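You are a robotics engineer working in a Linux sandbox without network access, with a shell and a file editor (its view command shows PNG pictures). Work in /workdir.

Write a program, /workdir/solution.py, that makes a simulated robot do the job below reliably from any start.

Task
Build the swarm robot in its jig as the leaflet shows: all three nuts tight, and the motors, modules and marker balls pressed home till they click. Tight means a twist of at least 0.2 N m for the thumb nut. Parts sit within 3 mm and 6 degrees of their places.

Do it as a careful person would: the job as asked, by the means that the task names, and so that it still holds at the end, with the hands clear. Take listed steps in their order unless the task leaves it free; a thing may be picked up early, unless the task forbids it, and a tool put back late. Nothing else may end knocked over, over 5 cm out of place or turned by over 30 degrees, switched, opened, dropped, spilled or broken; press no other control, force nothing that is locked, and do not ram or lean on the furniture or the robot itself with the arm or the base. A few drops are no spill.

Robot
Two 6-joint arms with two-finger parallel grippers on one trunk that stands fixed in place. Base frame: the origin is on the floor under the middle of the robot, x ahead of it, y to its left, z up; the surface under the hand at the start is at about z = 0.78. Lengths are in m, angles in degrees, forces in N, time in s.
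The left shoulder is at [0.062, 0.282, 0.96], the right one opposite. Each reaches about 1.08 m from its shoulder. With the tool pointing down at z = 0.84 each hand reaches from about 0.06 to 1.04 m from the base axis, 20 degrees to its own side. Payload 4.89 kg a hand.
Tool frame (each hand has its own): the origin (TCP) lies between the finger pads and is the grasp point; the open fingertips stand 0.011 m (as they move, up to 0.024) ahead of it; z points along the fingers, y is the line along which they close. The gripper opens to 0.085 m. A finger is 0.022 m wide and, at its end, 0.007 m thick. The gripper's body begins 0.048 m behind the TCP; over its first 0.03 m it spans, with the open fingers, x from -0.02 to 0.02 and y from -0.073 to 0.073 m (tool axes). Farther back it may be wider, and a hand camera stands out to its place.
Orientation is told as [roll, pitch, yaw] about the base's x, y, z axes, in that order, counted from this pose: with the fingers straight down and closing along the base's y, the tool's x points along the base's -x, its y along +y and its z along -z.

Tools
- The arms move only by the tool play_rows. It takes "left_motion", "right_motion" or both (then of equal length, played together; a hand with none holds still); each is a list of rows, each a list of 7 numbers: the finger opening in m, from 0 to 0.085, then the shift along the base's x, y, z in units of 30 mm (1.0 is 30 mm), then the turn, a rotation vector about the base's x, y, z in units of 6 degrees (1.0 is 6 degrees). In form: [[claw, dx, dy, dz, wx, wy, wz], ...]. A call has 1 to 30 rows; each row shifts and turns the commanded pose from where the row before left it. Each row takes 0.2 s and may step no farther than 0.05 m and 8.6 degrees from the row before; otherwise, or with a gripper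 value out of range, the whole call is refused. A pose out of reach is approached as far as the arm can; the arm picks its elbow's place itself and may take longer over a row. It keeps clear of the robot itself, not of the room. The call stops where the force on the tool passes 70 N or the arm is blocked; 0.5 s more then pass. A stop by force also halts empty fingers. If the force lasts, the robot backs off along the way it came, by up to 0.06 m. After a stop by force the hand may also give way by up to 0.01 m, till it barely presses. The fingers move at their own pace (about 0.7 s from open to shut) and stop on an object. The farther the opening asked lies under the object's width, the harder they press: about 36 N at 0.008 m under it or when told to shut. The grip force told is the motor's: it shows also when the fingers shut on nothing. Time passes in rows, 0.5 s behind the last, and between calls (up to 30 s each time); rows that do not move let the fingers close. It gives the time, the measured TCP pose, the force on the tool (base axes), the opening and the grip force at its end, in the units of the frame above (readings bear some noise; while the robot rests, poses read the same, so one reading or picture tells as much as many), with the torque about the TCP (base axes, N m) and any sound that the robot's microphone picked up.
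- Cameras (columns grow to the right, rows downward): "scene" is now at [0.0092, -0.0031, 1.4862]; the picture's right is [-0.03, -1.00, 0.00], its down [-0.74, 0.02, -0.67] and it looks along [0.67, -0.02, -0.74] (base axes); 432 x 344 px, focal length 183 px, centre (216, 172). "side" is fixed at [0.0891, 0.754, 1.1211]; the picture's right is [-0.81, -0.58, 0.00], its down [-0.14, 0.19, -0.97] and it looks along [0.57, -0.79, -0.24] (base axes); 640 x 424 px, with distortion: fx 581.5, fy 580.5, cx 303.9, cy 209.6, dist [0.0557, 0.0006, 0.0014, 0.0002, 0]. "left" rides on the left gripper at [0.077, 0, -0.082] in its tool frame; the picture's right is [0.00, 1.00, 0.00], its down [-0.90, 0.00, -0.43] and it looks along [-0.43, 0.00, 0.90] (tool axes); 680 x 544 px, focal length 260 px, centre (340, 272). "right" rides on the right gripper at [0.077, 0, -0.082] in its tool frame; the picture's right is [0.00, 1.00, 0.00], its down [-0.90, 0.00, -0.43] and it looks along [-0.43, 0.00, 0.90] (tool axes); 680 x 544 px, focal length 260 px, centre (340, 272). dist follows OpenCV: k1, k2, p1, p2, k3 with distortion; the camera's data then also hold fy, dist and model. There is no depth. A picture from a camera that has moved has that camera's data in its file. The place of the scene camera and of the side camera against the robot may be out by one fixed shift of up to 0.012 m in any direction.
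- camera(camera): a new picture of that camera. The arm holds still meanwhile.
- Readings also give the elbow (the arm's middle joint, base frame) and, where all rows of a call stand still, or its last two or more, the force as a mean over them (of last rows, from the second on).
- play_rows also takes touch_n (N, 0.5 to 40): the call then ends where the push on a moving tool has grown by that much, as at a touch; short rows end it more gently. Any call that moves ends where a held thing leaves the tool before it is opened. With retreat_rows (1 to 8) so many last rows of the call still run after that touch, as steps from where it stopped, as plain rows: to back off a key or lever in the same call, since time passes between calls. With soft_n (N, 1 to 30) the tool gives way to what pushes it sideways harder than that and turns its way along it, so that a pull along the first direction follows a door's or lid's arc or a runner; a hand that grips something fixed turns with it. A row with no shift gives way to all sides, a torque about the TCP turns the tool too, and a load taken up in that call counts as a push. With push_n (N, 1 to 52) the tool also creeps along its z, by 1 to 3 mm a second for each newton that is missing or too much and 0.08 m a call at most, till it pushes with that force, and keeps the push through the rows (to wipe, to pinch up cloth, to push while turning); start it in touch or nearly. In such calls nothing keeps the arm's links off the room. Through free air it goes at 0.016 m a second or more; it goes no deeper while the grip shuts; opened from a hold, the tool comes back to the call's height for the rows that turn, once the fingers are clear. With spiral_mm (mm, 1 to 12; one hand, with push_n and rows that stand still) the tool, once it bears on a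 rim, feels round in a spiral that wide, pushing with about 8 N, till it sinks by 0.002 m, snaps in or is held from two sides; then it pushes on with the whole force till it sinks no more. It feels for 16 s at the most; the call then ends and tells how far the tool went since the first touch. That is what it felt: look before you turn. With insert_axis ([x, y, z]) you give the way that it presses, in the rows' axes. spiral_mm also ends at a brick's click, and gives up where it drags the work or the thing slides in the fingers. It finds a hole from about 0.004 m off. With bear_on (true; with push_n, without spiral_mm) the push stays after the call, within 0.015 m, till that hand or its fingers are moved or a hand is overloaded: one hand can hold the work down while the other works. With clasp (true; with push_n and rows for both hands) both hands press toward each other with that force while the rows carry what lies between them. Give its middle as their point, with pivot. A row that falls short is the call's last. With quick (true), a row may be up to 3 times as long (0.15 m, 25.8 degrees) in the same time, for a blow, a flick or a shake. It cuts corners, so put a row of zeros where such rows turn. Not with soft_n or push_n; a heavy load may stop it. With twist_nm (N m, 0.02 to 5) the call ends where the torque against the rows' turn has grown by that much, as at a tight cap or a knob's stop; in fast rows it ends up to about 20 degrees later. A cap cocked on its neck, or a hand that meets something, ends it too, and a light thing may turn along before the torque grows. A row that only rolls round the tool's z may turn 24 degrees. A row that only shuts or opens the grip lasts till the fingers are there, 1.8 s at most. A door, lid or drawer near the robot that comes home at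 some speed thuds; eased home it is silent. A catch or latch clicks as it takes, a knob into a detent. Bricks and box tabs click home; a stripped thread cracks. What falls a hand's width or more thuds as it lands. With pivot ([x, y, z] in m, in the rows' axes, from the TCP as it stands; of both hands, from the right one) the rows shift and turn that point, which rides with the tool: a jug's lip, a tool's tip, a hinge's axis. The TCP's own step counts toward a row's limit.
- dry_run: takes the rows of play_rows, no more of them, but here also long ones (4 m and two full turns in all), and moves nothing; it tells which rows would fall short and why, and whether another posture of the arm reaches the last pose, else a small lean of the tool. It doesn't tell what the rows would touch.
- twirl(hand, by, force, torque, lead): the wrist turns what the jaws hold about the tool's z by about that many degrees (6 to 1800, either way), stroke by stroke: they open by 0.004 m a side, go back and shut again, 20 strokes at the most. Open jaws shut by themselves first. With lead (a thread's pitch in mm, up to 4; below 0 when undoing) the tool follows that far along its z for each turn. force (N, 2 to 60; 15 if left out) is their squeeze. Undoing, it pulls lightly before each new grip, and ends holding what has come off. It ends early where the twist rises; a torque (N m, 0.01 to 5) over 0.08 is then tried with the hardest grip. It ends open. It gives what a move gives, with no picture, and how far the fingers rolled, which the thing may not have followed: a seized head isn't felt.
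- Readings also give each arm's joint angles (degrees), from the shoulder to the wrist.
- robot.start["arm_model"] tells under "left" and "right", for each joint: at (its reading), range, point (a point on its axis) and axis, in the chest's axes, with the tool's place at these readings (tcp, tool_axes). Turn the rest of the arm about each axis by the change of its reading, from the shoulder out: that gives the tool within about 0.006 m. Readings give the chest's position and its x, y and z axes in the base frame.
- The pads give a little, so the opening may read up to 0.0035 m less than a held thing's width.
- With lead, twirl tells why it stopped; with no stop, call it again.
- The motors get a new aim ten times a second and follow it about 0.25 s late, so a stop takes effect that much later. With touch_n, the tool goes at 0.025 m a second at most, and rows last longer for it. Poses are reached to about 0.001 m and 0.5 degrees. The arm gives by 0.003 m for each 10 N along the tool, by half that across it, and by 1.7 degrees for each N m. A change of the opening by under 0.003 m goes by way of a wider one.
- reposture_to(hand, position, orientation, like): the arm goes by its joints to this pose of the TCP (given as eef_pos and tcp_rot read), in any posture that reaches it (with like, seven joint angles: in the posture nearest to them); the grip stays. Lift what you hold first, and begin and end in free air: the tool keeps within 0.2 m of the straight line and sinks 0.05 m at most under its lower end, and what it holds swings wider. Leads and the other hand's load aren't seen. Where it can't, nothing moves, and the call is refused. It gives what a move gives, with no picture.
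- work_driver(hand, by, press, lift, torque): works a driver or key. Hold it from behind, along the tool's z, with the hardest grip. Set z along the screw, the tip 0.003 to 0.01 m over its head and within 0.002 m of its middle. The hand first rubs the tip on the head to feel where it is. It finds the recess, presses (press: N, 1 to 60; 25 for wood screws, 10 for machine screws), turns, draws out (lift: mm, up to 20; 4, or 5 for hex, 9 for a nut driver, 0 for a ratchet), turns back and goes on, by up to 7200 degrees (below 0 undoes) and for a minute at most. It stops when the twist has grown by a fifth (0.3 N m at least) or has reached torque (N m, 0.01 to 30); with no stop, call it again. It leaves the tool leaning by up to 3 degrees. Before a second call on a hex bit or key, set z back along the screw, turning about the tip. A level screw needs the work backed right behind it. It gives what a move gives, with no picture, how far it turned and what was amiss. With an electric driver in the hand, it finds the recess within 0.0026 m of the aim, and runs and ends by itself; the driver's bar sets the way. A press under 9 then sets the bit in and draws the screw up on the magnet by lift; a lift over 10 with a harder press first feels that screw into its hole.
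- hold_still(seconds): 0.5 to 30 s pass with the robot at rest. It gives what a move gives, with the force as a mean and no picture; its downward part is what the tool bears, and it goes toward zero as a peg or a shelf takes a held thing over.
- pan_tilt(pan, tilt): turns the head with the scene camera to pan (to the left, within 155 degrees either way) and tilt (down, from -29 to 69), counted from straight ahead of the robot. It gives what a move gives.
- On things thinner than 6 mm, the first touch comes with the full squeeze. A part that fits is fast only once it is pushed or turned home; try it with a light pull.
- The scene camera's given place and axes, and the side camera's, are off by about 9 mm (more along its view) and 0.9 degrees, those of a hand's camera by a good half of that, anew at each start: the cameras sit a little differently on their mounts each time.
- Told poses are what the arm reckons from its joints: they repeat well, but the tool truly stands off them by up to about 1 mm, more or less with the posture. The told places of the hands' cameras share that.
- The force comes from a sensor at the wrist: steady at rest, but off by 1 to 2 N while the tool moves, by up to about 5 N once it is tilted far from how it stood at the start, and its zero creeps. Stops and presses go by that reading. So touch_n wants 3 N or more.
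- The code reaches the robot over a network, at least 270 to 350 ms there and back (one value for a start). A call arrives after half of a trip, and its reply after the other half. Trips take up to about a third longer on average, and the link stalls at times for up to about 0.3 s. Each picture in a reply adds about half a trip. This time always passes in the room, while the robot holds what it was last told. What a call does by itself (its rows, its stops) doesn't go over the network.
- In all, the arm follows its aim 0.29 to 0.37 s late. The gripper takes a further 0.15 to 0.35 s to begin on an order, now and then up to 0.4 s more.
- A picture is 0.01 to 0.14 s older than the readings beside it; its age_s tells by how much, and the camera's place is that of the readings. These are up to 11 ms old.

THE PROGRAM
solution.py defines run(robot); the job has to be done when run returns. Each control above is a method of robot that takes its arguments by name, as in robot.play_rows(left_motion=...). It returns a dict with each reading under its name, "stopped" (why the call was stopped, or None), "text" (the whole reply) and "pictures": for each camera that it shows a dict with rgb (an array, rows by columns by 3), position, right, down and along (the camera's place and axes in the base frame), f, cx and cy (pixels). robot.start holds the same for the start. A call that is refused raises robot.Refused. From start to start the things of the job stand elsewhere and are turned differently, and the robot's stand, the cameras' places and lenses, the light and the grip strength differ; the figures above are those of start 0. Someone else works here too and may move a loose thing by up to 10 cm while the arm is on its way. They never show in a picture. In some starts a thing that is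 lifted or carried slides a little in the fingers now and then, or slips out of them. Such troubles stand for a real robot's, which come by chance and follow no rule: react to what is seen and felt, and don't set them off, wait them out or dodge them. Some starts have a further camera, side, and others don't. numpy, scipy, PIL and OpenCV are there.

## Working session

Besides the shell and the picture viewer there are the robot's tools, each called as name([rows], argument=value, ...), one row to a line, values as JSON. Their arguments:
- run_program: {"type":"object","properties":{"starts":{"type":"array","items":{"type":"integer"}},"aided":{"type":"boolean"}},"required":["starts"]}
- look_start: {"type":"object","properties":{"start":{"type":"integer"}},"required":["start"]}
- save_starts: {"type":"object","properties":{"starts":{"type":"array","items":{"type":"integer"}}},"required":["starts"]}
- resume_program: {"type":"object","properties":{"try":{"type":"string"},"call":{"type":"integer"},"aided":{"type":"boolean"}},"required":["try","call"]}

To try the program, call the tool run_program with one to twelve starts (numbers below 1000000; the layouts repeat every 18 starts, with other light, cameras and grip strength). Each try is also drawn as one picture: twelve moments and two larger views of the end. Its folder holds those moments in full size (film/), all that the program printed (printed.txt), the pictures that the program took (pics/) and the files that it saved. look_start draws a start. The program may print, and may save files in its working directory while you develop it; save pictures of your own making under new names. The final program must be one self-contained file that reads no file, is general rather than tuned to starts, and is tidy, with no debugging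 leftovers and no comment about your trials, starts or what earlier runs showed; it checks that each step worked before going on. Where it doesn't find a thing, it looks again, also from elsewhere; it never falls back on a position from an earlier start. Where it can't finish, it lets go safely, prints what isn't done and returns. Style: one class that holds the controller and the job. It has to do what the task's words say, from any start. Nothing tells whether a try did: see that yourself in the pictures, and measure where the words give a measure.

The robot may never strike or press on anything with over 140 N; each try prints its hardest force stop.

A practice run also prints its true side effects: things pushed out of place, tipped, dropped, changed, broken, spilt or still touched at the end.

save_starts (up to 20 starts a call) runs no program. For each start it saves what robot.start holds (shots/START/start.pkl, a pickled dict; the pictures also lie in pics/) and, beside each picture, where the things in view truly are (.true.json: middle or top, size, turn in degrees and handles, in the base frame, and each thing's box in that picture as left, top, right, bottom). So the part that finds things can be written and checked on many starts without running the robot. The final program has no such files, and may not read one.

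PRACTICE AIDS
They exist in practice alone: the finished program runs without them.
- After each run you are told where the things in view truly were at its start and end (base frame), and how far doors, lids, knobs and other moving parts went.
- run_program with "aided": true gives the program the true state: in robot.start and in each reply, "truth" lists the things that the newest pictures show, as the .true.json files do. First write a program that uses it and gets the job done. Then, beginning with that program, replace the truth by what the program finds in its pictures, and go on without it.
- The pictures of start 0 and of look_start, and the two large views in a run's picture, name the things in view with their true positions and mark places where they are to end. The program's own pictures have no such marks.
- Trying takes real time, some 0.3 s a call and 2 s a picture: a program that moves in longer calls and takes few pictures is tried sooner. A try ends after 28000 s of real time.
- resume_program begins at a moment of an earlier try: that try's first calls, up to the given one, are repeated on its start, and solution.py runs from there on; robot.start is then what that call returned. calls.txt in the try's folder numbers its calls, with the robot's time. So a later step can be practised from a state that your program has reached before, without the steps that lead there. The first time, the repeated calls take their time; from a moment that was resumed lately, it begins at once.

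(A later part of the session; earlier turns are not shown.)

run_program(starts=[1045,1046,1047,1048,1050,1051,1052,1053,1055,1061,1062,1067])

```text
start 1045: the program ran to its end; ended at 1766 s after 647 calls; force stops 0; side effects: none; picture: runs/051_start1045/film.png
truly, at the start (base frame, m): battery pack middle [0.66, 0.389, 0.791], turned -133.0 degrees; spacer middle [0.572, 0.231, 0.798], turned 132.0 degrees; spacer middle [0.83, -0.18, 0.807], turned -1.0 degrees; spacer middle [0.74, 0.357, 0.798], turned -123.0 degrees; circuit board middle [0.73, -0.255, 0.82], turned -90.0 degrees; gear motor middle [0.822, 0.259, 0.805], turned -38.0 degrees; gear motor middle [0.651, -0.425, 0.809], turned 148.0 degrees; thumb nut middle [0.744, 0.252, 0.796], turned -45.0 degrees; thumb nut middle [0.706, 0.091, 0.796], turned 88.0 degrees; thumb nut middle [0.587, 0.314, 0.787], turned 3.0 degrees; radio module middle [0.654, 0.075, 0.803], turned 105.0 degrees; sensor module middle [0.575, -0.291, 0.794], turned 65.0 degrees; marker ball middle [0.609, -0.252, 0.802], turned 122.0 degrees; marker ball middle [0.577, -0.177, 0.793], turned 111.0 degrees; marker ball middle [0.731, -0.413, 0.802], turned -4.0 degrees; robot chassis middle [0.73, -0.07, 0.823], turned -90.0 degrees
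truly, at the end (base frame, m): battery pack middle [0.762, -0.07, 0.817], turned -90.0 degrees; spacer middle [0.793, -0.12, 0.823], turned 78.0 degrees; spacer middle [0.793, -0.02, 0.823], turned -1.0 degrees; spacer middle [0.669, -0.071, 0.823], turned -165.0 degrees; circuit board middle [0.73, -0.07, 0.862], turned -90.0 degrees; gear motor middle [0.708, -0.024, 0.816], turned -89.0 degrees; gear motor middle [0.709, -0.118, 0.816], turned -90.0 degrees; thumb nut middle [0.793, -0.12, 0.85], turned -54.0 degrees; thumb nut middle [0.792, -0.02, 0.85], turned 58.0 degrees; thumb nut middle [0.668, -0.071, 0.85], turned -82.0 degrees; radio module middle [0.73, -0.028, 0.859], turned 90.0 degrees; sensor module middle [0.73, -0.112, 0.859], turned 90.0 degrees; marker ball middle [0.668, -0.018, 0.877], turned 152.0 degrees; marker ball middle [0.798, -0.07, 0.883], turned 125.0 degrees; marker ball middle [0.668, -0.122, 0.889], turned 19.0 degrees
Trying the battery again: it does not go in.
The swarm robot is built.

start 1046: the program ran to its end; ended at 2087 s after 647 calls; force stops 0; side effects: none; picture: runs/051_start1046/film.png
truly, at the start (base frame, m): battery pack middle [0.689, 0.449, 0.8], turned -170.0 degrees; spacer middle [0.79, 0.217, 0.807], turned 177.0 degrees; spacer middle [0.525, -0.01, 0.787], turned 90.0 degrees; spacer middle [0.778, 0.26, 0.807], turned 13.0 degrees; circuit board middle [0.68, -0.105, 0.82], turned -90.0 degrees; gear motor middle [0.736, 0.354, 0.805], turned -159.0 degrees; gear motor middle [0.789, -0.316, 0.801], turned -83.0 degrees; thumb nut middle [0.541, 0.071, 0.791], turned 96.0 degrees; thumb nut middle [0.528, 0.262, 0.787], turned 146.0 degrees; thumb nut middle [0.802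, 0.118, 0.796], turned -152.0 degrees; radio module middle [0.762, 0.219, 0.803], turned 87.0 degrees; sensor module middle [0.716, -0.35, 0.792], turned 10.0 degrees; marker ball middle [0.67, -0.25, 0.802], turned -151.0 degrees; marker ball middle [0.599, -0.353, 0.793], turned -1.0 degrees; marker ball middle [0.723, -0.251, 0.802], turned 56.0 degrees; robot chassis middle [0.68, 0.08, 0.823], turned -90.0 degrees
truly, at the end (base frame, m): battery pack middle [0.713, 0.079, 0.817], turned -90.0 degrees; spacer middle [0.742, 0.129, 0.823], turned -168.0 degrees; spacer middle [0.742, 0.029, 0.823], turned 6.0 degrees; spacer middle [0.618, 0.08, 0.823], turned -50.0 degrees; circuit board middle [0.68, 0.08, 0.862], turned -90.0 degrees; gear motor middle [0.658, 0.127, 0.816], turned -90.0 degrees; gear motor middle [0.658, 0.033, 0.816], turned -90.0 degrees; thumb nut middle [0.742, 0.029, 0.85], turned 41.0 degrees; thumb nut middle [0.618, 0.08, 0.85], turned 48.0 degrees; thumb nut middle [0.742, 0.129, 0.85], turned 161.0 degrees; radio module middle [0.68, 0.122, 0.859], turned 89.0 degrees; sensor module middle [0.679, 0.038, 0.859], turned -91.0 degrees; marker ball middle [0.618, 0.133, 0.877], turned -118.0 degrees; marker ball middle [0.617, 0.029, 0.889], turned 38.0 degrees; marker ball middle [0.748, 0.08, 0.883], turned 83.0 degrees
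Trying the blue motor again: it is no longer where it was.
The swarm robot is built.

start 1047: the program ran to its end; ended at 1786 s after 607 calls; force stops 0; side effects: none; picture: runs/051_start1047/film.png
truly, at the start (base frame, m): battery pack middle [0.539, 0.346, 0.797], turned 27.0 degrees; spacer middle [0.707, 0.222, 0.807], turned -112.0 degrees; spacer middle [0.486, -0.067, 0.798], turned 151.0 degrees; spacer middle [0.508, 0.041, 0.807], turned -91.0 degrees; circuit board middle [0.63, -0.255, 0.82], turned -90.0 degrees; gear motor middle [0.515, 0.19, 0.801], turned 23.0 degrees; gear motor middle [0.679, -0.38, 0.805], turned 76.0 degrees; thumb nut middle [0.712, 0.266, 0.796], turned -40.0 degrees; thumb nut middle [0.748, -0.134, 0.796], turned -154.0 degrees; thumb nut middle [0.617, 0.233, 0.796], turned 24.0 degrees; radio module middle [0.555, 0.064, 0.803], turned 32.0 degrees; sensor module middle [0.504, -0.289, 0.803], turned 14.0 degrees; marker ball middle [0.475, -0.347, 0.793], turned 87.0 degrees; marker ball middle [0.756, -0.211, 0.802], turned -134.0 degrees; marker ball middle [0.478, -0.147, 0.793], turned 168.0 degrees; robot chassis middle [0.63, -0.07, 0.823], turned -90.0 degrees
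truly, at the end (base frame, m): battery pack middle [0.662, -0.071, 0.817], turned -90.0 degrees; spacer middle [0.567, -0.071, 0.823], turned -141.0 degrees; spacer middle [0.691, -0.121, 0.823], turned 107.0 degrees; spacer middle [0.692, -0.021, 0.823], turned -109.0 degrees; circuit board middle [0.629, -0.07, 0.862], turned -90.0 degrees; gear motor middle [0.608, -0.023, 0.816], turned -91.0 degrees; gear motor middle [0.607, -0.117, 0.816], turned -91.0 degrees; thumb nut middle [0.568, -0.07, 0.85], turned -132.0 degrees; thumb nut middle [0.692, -0.021, 0.85], turned -168.0 degrees; thumb nut middle [0.692, -0.121, 0.85], turned 22.0 degrees; radio module middle [0.629, -0.028, 0.859], turned 90.0 degrees; sensor module middle [0.629, -0.112, 0.859], turned 90.0 degrees; marker ball middle [0.568, -0.122, 0.889], turned 105.0 degrees; marker ball middle [0.697, -0.07, 0.883], turned -131.0 degrees; marker ball middle [0.567, -0.018, 0.877], turned -156.0 degrees
Trying the thumb nut again: it is no longer where it was.
The swarm robot is built.

start 1048: the program ran to its end; ended at 1623 s after 581 calls; force stops 0; side effects: none; picture: runs/051_start1048/film.png
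truly, at the start (base frame, m): battery pack middle [0.588, 0.358, 0.8], turned -145.0 degrees; spacer middle [0.564, 0.292, 0.807], turned -138.0 degrees; spacer middle [0.728, 0.144, 0.807], turned 147.0 degrees; spacer middle [0.806, -0.062, 0.807], turned 42.0 degrees; circuit board middle [0.68, -0.205, 0.82], turned -90.0 degrees; gear motor middle [0.537, 0.142, 0.801], turned 148.0 degrees; gear motor middle [0.688, -0.337, 0.805], turned -142.0 degrees; thumb nut middle [0.552, -0.041, 0.796], turned -24.0 degrees; thumb nut middle [0.722, 0.244, 0.796], turned 145.0 degrees; thumb nut middle [0.802, 0.114, 0.796], turned -142.0 degrees; radio module middle [0.776, 0.411, 0.792], turned -21.0 degrees; sensor module middle [0.521, -0.124, 0.794], turned 173.0 degrees; marker ball middle [0.577, -0.277, 0.802], turned 149.0 degrees; marker ball middle [0.804, -0.128, 0.802], turned 180.0 degrees; marker ball middle [0.618, -0.483, 0.793], turned -34.0 degrees; robot chassis middle [0.68, -0.02, 0.823], turned -90.0 degrees
truly, at the end (base frame, m): battery pack middle [0.713, -0.02, 0.817], turned -90.0 degrees; spacer middle [0.619, -0.02, 0.823], turned -170.0 degrees; spacer middle [0.742, -0.07, 0.823], turned 121.0 degrees; spacer middle [0.742, 0.03, 0.823], turned 60.0 degrees; circuit board middle [0.68, -0.02, 0.862], turned -90.0 degrees; gear motor middle [0.658, 0.027, 0.816], turned -89.0 degrees; gear motor middle [0.658, -0.067, 0.816], turned -90.0 degrees; thumb nut middle [0.742, -0.07, 0.85], turned -15.0 degrees; thumb nut middle [0.618, -0.02, 0.85], turned 44.0 degrees; thumb nut middle [0.742, 0.03, 0.85], turned -176.0 degrees; radio module middle [0.68, 0.022, 0.859], turned -90.0 degrees; sensor module middle [0.68, -0.062,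 0.859], turned -90.0 degrees; marker ball middle [0.618, 0.032, 0.877], turned -176.0 degrees; marker ball middle [0.748, -0.02, 0.883], turned -172.0 degrees; marker ball middle [0.618, -0.072, 0.889], turned 6.0 degrees
The swarm robot is built.

start 1050: the program ran to its end; ended at 1679 s after 615 calls; force stops 0; side effects: none; picture: runs/051_start1050/film.png
truly, at the start (base frame, m): battery pack middle [0.612, 0.2, 0.8], turned -119.0 degrees; spacer middle [0.751, 0.161, 0.807], turned 8.0 degrees; spacer middle [0.604, -0.068, 0.807], turned -147.0 degrees; spacer middle [0.64, 0.415, 0.807], turned 150.0 degrees; circuit board middle [0.63, -0.155, 0.82], turned -90.0 degrees; gear motor middle [0.717, 0.382, 0.805], turned 145.0 degrees; gear motor middle [0.701, -0.38, 0.801], turned 24.0 degrees; thumb nut middle [0.52, 0.266, 0.796], turned 146.0 degrees; thumb nut middle [0.47, 0.007, 0.787], turned -122.0 degrees; thumb nut middle [0.742, 0.005, 0.796], turned -168.0 degrees; radio module middle [0.67, 0.136, 0.803], turned -180.0 degrees; sensor module middle [0.542, -0.365, 0.803], turned -84.0 degrees; marker ball middle [0.525, -0.086, 0.802], turned 129.0 degrees; marker ball middle [0.609, -0.306, 0.802], turned -95.0 degrees; marker ball middle [0.476, -0.063, 0.793], turned -8.0 degrees; robot chassis middle [0.63, 0.03, 0.823], turned -90.0 degrees
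truly, at the end (base frame, m): battery pack middle [0.662, 0.031, 0.817], turned -90.0 degrees; spacer middle [0.693, 0.081, 0.823], turned 30.0 degrees; spacer middle [0.692, -0.019, 0.823], turned 113.0 degrees; spacer middle [0.569, 0.031, 0.823], turned 112.0 degrees; circuit board middle [0.63, 0.031, 0.862], turned -90.0 degrees; gear motor middle [0.608, 0.078, 0.816], turned -90.0 degrees; gear motor middle [0.608, -0.016, 0.816], turned -90.0 degrees; thumb nut middle [0.568, 0.031, 0.85], turned 51.0 degrees; thumb nut middle [0.692, -0.019, 0.85], turned -128.0 degrees; thumb nut middle [0.692, 0.081, 0.85], turned 138.0 degrees; radio module middle [0.63, 0.073, 0.859], turned -90.0 degrees; sensor module middle [0.631, -0.011, 0.859], turned 90.0 degrees; marker ball middle [0.698, 0.031, 0.883], turned 135.0 degrees; marker ball middle [0.569, -0.021, 0.889], turned -63.0 degrees; marker ball middle [0.568, 0.083, 0.877], turned 1.0 degrees
Trying the blue motor again: it slipped out of the fingers.
The swarm robot is built.

start 1051: the program ran to its end; ended at 2002 s after 599 calls; force stops 0; side effects: none; picture: runs/051_start1051/film.png
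truly, at the start (base frame, m): battery pack middle [0.752, 0.349, 0.8], turned 113.0 degrees; spacer middle [0.599, 0.424, 0.807], turned 162.0 degrees; spacer middle [0.749, -0.01, 0.807], turned -131.0 degrees; spacer middle [0.651, 0.422, 0.807], turned 162.0 degrees; circuit board middle [0.63, -0.155, 0.82], turned -90.0 degrees; gear motor middle [0.644, 0.168, 0.805], turned -141.0 degrees; gear motor middle [0.698, -0.426, 0.796], turned 142.0 degrees; thumb nut middle [0.722, 0.142, 0.796], turned 33.0 degrees; thumb nut middle [0.715, 0.426, 0.796], turned 87.0 degrees; thumb nut middle [0.518, 0.297, 0.796], turned -20.0 degrees; radio module middle [0.521, 0.451, 0.794], turned 14.0 degrees; sensor module middle [0.633, -0.354, 0.803], turned -164.0 degrees; marker ball middle [0.586, -0.417, 0.793], turned -107.0 degrees; marker ball middle [0.755, -0.295, 0.802], turned -50.0 degrees; marker ball middle [0.486, -0.218, 0.789], turned -74.0 degrees; robot chassis middle [0.63, 0.03, 0.823], turned -90.0 degrees
truly, at the end (base frame, m): battery pack middle [0.662, 0.029, 0.817], turned -90.0 degrees; spacer middle [0.567, 0.03, 0.823], turned 115.0 degrees; spacer middle [0.692, 0.079, 0.823], turned -91.0 degrees; spacer middle [0.691, -0.021, 0.823], turned 118.0 degrees; circuit board middle [0.63, 0.031, 0.862], turned -90.0 degrees; gear motor middle [0.608, 0.077, 0.816], turned -90.0 degrees; gear motor middle [0.607, -0.017, 0.816], turned -91.0 degrees; thumb nut middle [0.692, 0.079, 0.85], turned -49.0 degrees; thumb nut middle [0.568, 0.03, 0.85], turned -20.0 degrees; thumb nut middle [0.691, -0.021, 0.85], turned -115.0 degrees; radio module middle [0.63, 0.072, 0.859], turned -90.0 degrees; sensor module middle [0.629, -0.011, 0.859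], turned -90.0 degrees; marker ball middle [0.567, -0.021, 0.889], turned -65.0 degrees; marker ball middle [0.698, 0.03, 0.883], turned -27.0 degrees; marker ball middle [0.568, 0.083, 0.877], turned -60.0 degrees
The swarm robot is built.

start 1052: the program ran to its end; ended at 1749 s after 646 calls; force stops 0; side effects: none; picture: runs/051_start1052/film.png
truly, at the start (base frame, m): battery pack middle [0.752, 0.49, 0.8], turned 42.0 degrees; spacer middle [0.525, 0.282, 0.798], turned 82.0 degrees; spacer middle [0.617, 0.499, 0.807], turned 135.0 degrees; spacer middle [0.537, 0.447, 0.798], turned -34.0 degrees; circuit board middle [0.68, -0.055, 0.82], turned -90.0 degrees; gear motor middle [0.602, 0.265, 0.805], turned 167.0 degrees; gear motor middle [0.587, -0.305, 0.796], turned -22.0 degrees; thumb nut middle [0.566, 0.503, 0.796], turned 67.0 degrees; thumb nut middle [0.608, 0.445, 0.796], turned 163.0 degrees; thumb nut middle [0.796, 0.01, 0.796], turned 30.0 degrees; radio module middle [0.713, 0.566, 0.794], turned 81.0 degrees; sensor module middle [0.685, -0.186, 0.803], turned -21.0 degrees; marker ball middle [0.653, 0.035, 0.802], turned 36.0 degrees; marker ball middle [0.716, -0.265, 0.802], turned 10.0 degrees; marker ball middle [0.535, -0.169, 0.789], turned -100.0 degrees; robot chassis middle [0.68, 0.13, 0.823], turned -90.0 degrees
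truly, at the end (base frame, m): battery pack middle [0.712, 0.13, 0.817], turned -90.0 degrees; spacer middle [0.743, 0.18, 0.823], turned 104.0 degrees; spacer middle [0.618, 0.13, 0.823], turned 96.0 degrees; spacer middle [0.742, 0.08, 0.823], turned -67.0 degrees; circuit board middle [0.68, 0.13, 0.862], turned -90.0 degrees; gear motor middle [0.658, 0.177, 0.816], turned -90.0 degrees; gear motor middle [0.658, 0.083, 0.816], turned -90.0 degrees; thumb nut middle [0.618, 0.13, 0.85], turned -100.0 degrees; thumb nut middle [0.742, 0.08, 0.85], turned 1.0 degrees; thumb nut middle [0.742, 0.18, 0.85], turned -9.0 degrees; radio module middle [0.68, 0.172, 0.859], turned -90.0 degrees; sensor module middle [0.68, 0.089, 0.859], turned 89.0 degrees; marker ball middle [0.748, 0.13, 0.883], turned -75.0 degrees; marker ball middle [0.618, 0.078, 0.889], turned 36.0 degrees; marker ball middle [0.618, 0.182, 0.877], turned 44.0 degrees
Trying the thumb nut again: it slipped out of the fingers.
The swarm robot is built.

start 1053: the program ran to its end; ended at 1634 s after 597 calls; force stops 0; side effects: none; picture: runs/051_start1053/film.png
truly, at the start (base frame, m): battery pack middle [0.653, 0.353, 0.8], turned 36.0 degrees; spacer middle [0.471, 0.187, 0.798], turned -101.0 degrees; spacer middle [0.581, 0.09, 0.807], turned -30.0 degrees; spacer middle [0.648, 0.442, 0.798], turned -162.0 degrees; circuit board middle [0.63, -0.205, 0.82], turned -90.0 degrees; gear motor middle [0.727, 0.14, 0.805], turned 109.0 degrees; gear motor middle [0.521, -0.4, 0.801], turned -81.0 degrees; thumb nut middle [0.488, 0.33, 0.789], turned 154.0 degrees; thumb nut middle [0.663, 0.097, 0.796], turned -43.0 degrees; thumb nut middle [0.491,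 0.232, 0.791], turned 99.0 degrees; radio module middle [0.486, 0.059, 0.794], turned 69.0 degrees; sensor module middle [0.697, -0.445, 0.794], turned -10.0 degrees; marker ball middle [0.475, -0.178, 0.793], turned 94.0 degrees; marker ball middle [0.46, -0.408, 0.793], turned -38.0 degrees; marker ball middle [0.716, -0.304, 0.802], turned -141.0 degrees; robot chassis middle [0.63, -0.02, 0.823], turned -90.0 degrees
truly, at the end (base frame, m): battery pack middle [0.662, -0.019, 0.817], turned -90.0 degrees; spacer middle [0.693, -0.069, 0.823], turned -118.0 degrees; spacer middle [0.693, 0.03, 0.823], turned 82.0 degrees; spacer middle [0.568, -0.019, 0.823], turned 153.0 degrees; circuit board middle [0.631, -0.019, 0.862], turned -90.0 degrees; gear motor middle [0.608, 0.027, 0.816], turned -90.0 degrees; gear motor middle [0.608, -0.067, 0.816], turned -90.0 degrees; thumb nut middle [0.568, -0.02, 0.85], turned 116.0 degrees; thumb nut middle [0.692, 0.03, 0.85], turned -84.0 degrees; thumb nut middle [0.692, -0.07, 0.85], turned -82.0 degrees; radio module middle [0.631, 0.023, 0.859], turned 90.0 degrees; sensor module middle [0.631, -0.061, 0.859], turned 90.0 degrees; marker ball middle [0.699, -0.019, 0.883], turned 100.0 degrees; marker ball middle [0.568, -0.071, 0.889], turned -3.0 degrees; marker ball middle [0.569, 0.033, 0.877], turned -94.0 degrees
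The swarm robot is built.

start 1055: the program ran to its end; ended at 1617 s after 596 calls; force stops 0; side effects: none; picture: runs/051_start1055/film.png
truly, at the start (base frame, m): battery pack middle [0.582, 0.263, 0.8], turned 118.0 degrees; spacer middle [0.63, 0.1, 0.807], turned 26.0 degrees; spacer middle [0.416, 0.074, 0.807], turned 155.0 degrees; spacer middle [0.387, 0.395, 0.787], turned -135.0 degrees; circuit board middle [0.53, -0.205, 0.82], turned -90.0 degrees; gear motor middle [0.462, 0.397, 0.796], turned -178.0 degrees; gear motor middle [0.566, -0.478, 0.796], turned 0.0 degrees; thumb nut middle [0.649, -0.025, 0.796], turned 92.0 degrees; thumb nut middle [0.388, 0.266, 0.789], turned -170.0 degrees; thumb nut middle [0.493, 0.181, 0.796], turned 6.0 degrees; radio module middle [0.41, 0.222, 0.803], turned -100.0 degrees; sensor module middle [0.407, -0.283, 0.803], turned 167.0 degrees; marker ball middle [0.645, -0.149, 0.802], turned 83.0 degrees; marker ball middle [0.385, -0.237, 0.793], turned 77.0 degrees; marker ball middle [0.387, -0.099, 0.793], turned -3.0 degrees; robot chassis middle [0.53, -0.02, 0.823], turned -90.0 degrees
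truly, at the end (base frame, m): battery pack middle [0.563, -0.02, 0.817], turned -90.0 degrees; spacer middle [0.592, 0.03, 0.823], turned 59.0 degrees; spacer middle [0.592, -0.07, 0.823], turned 150.0 degrees; spacer middle [0.468, -0.019, 0.823], turned -78.0 degrees; circuit board middle [0.53, -0.02, 0.862], turned -90.0 degrees; gear motor middle [0.508, 0.027, 0.816], turned -90.0 degrees; gear motor middle [0.508, -0.067, 0.816], turned -91.0 degrees; thumb nut middle [0.592, 0.03, 0.85], turned 83.0 degrees; thumb nut middle [0.468, -0.02, 0.85], turned 95.0 degrees; thumb nut middle [0.592, -0.07, 0.85], turned -78.0 degrees; radio module middle [0.53, 0.023, 0.859], turned -90.0 degrees; sensor module middle [0.53, -0.061, 0.859], turned -91.0 degrees; marker ball middle [0.598, -0.02, 0.883], turned 118.0 degrees; marker ball middle [0.468, -0.071, 0.889], turned 102.0 degrees; marker ball middle [0.468, 0.033, 0.877], turned -28.0 degrees
Trying the marker ball again: it is no longer where it was.
The swarm robot is built.

start 1061: the program ran to its end; ended at 1918 s after 578 calls; force stops 0; side effects: none; picture: runs/051_start1061/film.png
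truly, at the start (base frame, m): battery pack middle [0.82, 0.44, 0.797], turned 5.0 degrees; spacer middle [0.583, 0.02, 0.798], turned -80.0 degrees; spacer middle [0.83, 0.319, 0.807], turned 101.0 degrees; spacer middle [0.607, -0.122, 0.807], turned -165.0 degrees; circuit board middle [0.73, -0.155, 0.82], turned -90.0 degrees; gear motor middle [0.654, 0.269, 0.805], turned 79.0 degrees; gear motor middle [0.6, -0.342, 0.801], turned -178.0 degrees; thumb nut middle [0.63, 0.415, 0.796], turned 90.0 degrees; thumb nut middle [0.84, 0.097, 0.796], turned 120.0 degrees; thumb nut middle [0.686, 0.143, 0.796], turned 31.0 degrees; radio module middle [0.813, 0.386, 0.803], turned -162.0 degrees; sensor module middle [0.637, -0.425, 0.794], turned -73.0 degrees; marker ball middle [0.572, -0.265, 0.793], turned 149.0 degrees; marker ball middle [0.572, -0.056, 0.793], turned -124.0 degrees; marker ball middle [0.61, -0.073, 0.802], turned 0.0 degrees; robot chassis middle [0.73, 0.03, 0.823], turned -90.0 degrees
truly, at the end (base frame, m): battery pack middle [0.763, 0.029, 0.817], turned -90.0 degrees; spacer middle [0.793, 0.079, 0.823], turned -43.0 degrees; spacer middle [0.668, 0.03, 0.823], turned 82.0 degrees; spacer middle [0.792, -0.021, 0.823], turned 160.0 degrees; circuit board middle [0.73, 0.029, 0.862], turned -90.0 degrees; gear motor middle [0.708, 0.077, 0.816], turned -90.0 degrees; gear motor middle [0.708, -0.017, 0.816], turned -90.0 degrees; thumb nut middle [0.668, 0.03, 0.85], turned 162.0 degrees; thumb nut middle [0.792, 0.08, 0.85], turned 61.0 degrees; thumb nut middle [0.792, -0.02, 0.85], turned 16.0 degrees; radio module middle [0.73, 0.071, 0.859], turned 90.0 degrees; sensor module middle [0.729, -0.013, 0.859], turned 90.0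 degrees; marker ball middle [0.667, -0.022, 0.889], turned 175.0 degrees; marker ball middle [0.668, 0.082, 0.877], turned -111.0 degrees; marker ball middle [0.798, 0.029, 0.883], turned -12.0 degrees
The swarm robot is built.

start 1062: the program ran to its end; ended at 1806 s after 687 calls; force stops 0; side effects: none; picture: runs/051_start1062/film.png
truly, at the start (base frame, m): battery pack middle [0.685, 0.324, 0.8], turned -166.0 degrees; spacer middle [0.833, 0.124, 0.787], turned -90.0 degrees; spacer middle [0.788, 0.052, 0.807], turned -62.0 degrees; spacer middle [0.802, 0.261, 0.807], turned -138.0 degrees; circuit board middle [0.68, -0.205, 0.82], turned -90.0 degrees; gear motor middle [0.541, 0.307, 0.801], turned -165.0 degrees; gear motor middle [0.565, -0.392, 0.806], turned 110.0 degrees; thumb nut middle [0.526, 0.108, 0.787], turned -78.0 degrees; thumb nut middle [0.52, -0.046, 0.787], turned -125.0 degrees; thumb nut middle [0.646, 0.418, 0.787], turned 120.0 degrees; radio module middle [0.54, 0.178, 0.794], turned 73.0 degrees; sensor module middle [0.779, -0.438, 0.794], turned -168.0 degrees; marker ball middle [0.642, -0.357, 0.802], turned 110.0 degrees; marker ball middle [0.666, -0.434, 0.789], turned 175.0 degrees; marker ball middle [0.789, -0.095, 0.802], turned 114.0 degrees; robot chassis middle [0.68, -0.02, 0.823], turned -90.0 degrees
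truly, at the end (base frame, m): battery pack middle [0.713, -0.02, 0.817], turned -90.0 degrees; spacer middle [0.742, -0.07, 0.823], turned -83.0 degrees; spacer middle [0.743, 0.029, 0.823], turned -18.0 degrees; spacer middle [0.618, -0.02, 0.823], turned -170.0 degrees; circuit board middle [0.681, -0.02, 0.862], turned -90.0 degrees; gear motor middle [0.658, 0.027, 0.816], turned -90.0 degrees; gear motor middle [0.658, -0.067, 0.816], turned -90.0 degrees; thumb nut middle [0.743, 0.029, 0.85], turned -130.0 degrees; thumb nut middle [0.742, -0.071, 0.85], turned -121.0 degrees; thumb nut middle [0.618, -0.02, 0.85], turned 14.0 degrees; radio module middle [0.681, 0.023, 0.859], turned 90.0 degrees; sensor module middle [0.68, -0.061, 0.859], turned -91.0 degrees; marker ball middle [0.619, 0.033, 0.877], turned 145.0 degrees; marker ball middle [0.618, -0.071, 0.889], turned -111.0 degrees; marker ball middle [0.749, -0.02, 0.883], turned 149.0 degrees
Trying the blue motor again: it is no longer where it was.
The swarm robot is built.

start 1067: the program ran to its end; ended at 1964 s after 746 calls; force stops 0; side effects: none; picture: runs/051_start1067/film.png
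truly, at the start (base frame, m): battery pack middle [0.639, 0.506, 0.796], turned 61.0 degrees; spacer middle [0.852, 0.165, 0.807], turned -130.0 degrees; spacer middle [0.857, 0.061, 0.807], turned 142.0 degrees; spacer middle [0.617, 0.103, 0.807], turned -88.0 degrees; circuit board middle [0.73, -0.105, 0.82], turned -90.0 degrees; gear motor middle [0.669, 0.377, 0.805], turned 6.0 degrees; gear motor middle [0.838, -0.333, 0.801], turned 119.0 degrees; thumb nut middle [0.578, 0.326, 0.787], turned -59.0 degrees; thumb nut middle [0.591, 0.276, 0.789], turned -169.0 degrees; thumb nut middle [0.73, 0.425, 0.796], turned 47.0 degrees; radio module middle [0.72, 0.511, 0.794], turned -177.0 degrees; sensor module middle [0.58, -0.333, 0.794], turned 81.0 degrees; marker ball middle [0.584, 0.02, 0.793], turned 86.0 degrees; marker ball middle [0.586, -0.04, 0.789], turned -74.0 degrees; marker ball middle [0.632, -0.375, 0.793], turned -55.0 degrees; robot chassis middle [0.73, 0.08, 0.823], turned -90.0 degrees
truly, at the end (base frame, m): battery pack middle [0.762, 0.081, 0.817], turned -90.0 degrees; spacer middle [0.791, 0.131, 0.823], turned -111.0 degrees; spacer middle [0.791, 0.03, 0.823], turned 141.0 degrees; spacer middle [0.667, 0.081, 0.823], turned -86.0 degrees; circuit board middle [0.729, 0.081, 0.862], turned -90.0 degrees; gear motor middle [0.707, 0.128, 0.816], turned -90.0 degrees; gear motor middle [0.707, 0.034, 0.816], turned -90.0 degrees; thumb nut middle [0.791, 0.03, 0.85], turned -158.0 degrees; thumb nut middle [0.791, 0.13, 0.85], turned 13.0 degrees; thumb nut middle [0.667, 0.081, 0.85], turned -59.0 degrees; radio module middle [0.729, 0.123, 0.859], turned 90.0 degrees; sensor module middle [0.729, 0.039, 0.859], turned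 90.0 degrees; marker ball middle [0.797, 0.081, 0.883], turned 72.0 degrees; marker ball middle [0.667, 0.133, 0.877], turned 130.0 degrees; marker ball middle [0.667, 0.029, 0.889], turned -16.0 degrees
Trying the thumb nut again: it slipped out of the fingers.
Trying the thumb nut again: it slipped out of the fingers.
The swarm robot is built.
```

```bash
cd /workdir; cmp solution.py dev/good/sol_051.py && cmp solution.py runs/051_start1067/solution.py && echo same; grep -n "open(\|pickle\|#DEV\|note(\|truth\|TODO" solution.py; grep -n "#" solution.py | grep -v -- "-----"; grep -n "print(" solution.py
```

```text
same
135:# The frames of the jig and of the chassis lie on the table, under the middle of the
136:# chassis; the board's lies in the middle of its upper face. A loose part's z points
137:# up once it is fitted, and its first solid is the one that it is recognised by.
249:# The leaflet's steps: which part goes on what, and where.
273:# Where on the pads a held point may lie: the cost of it, how far off their middle, and how far from their tips.
460:# Hue, leeway of the hue, and least saturation of the colours that tell parts apart.
691:# How far, and to what torque in N m, a nut is twirled time after time. A weak grip slips short of the first torques.
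985:                print(f"Looking again: {setback}.")
1510:                print(f"Looking again: {setback}.")
1570:                print(f"Trying the {step.kind.name} again: {setback}.")
1600:            print(f"Stopping: {trouble}. Not done: {', '.join(undone) or 'the final check'}.")
1602:            print("The swarm robot is built.")
```

View /workdir/runs/051_start1067/film.png

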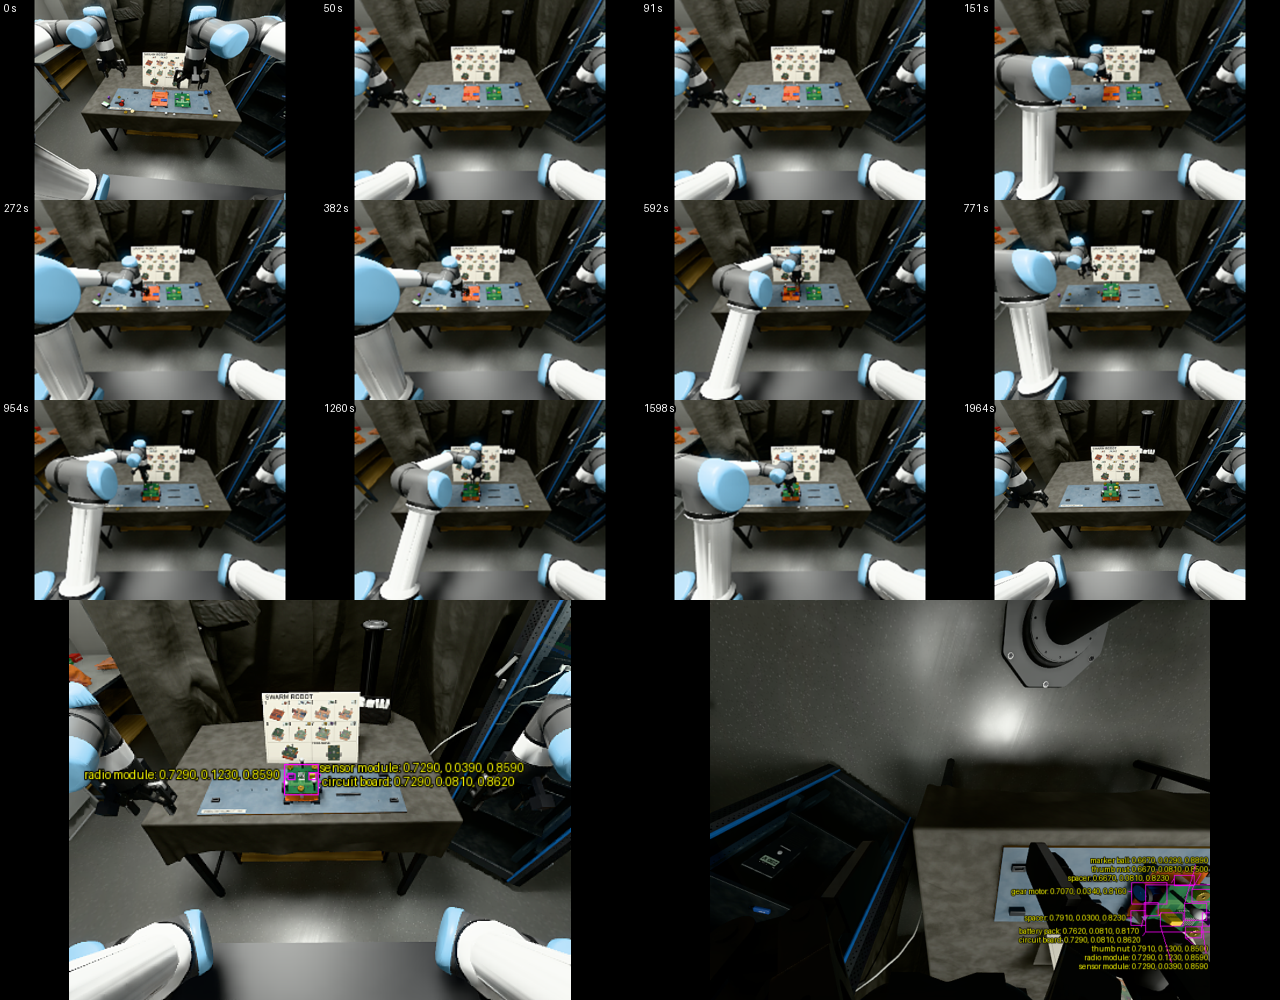

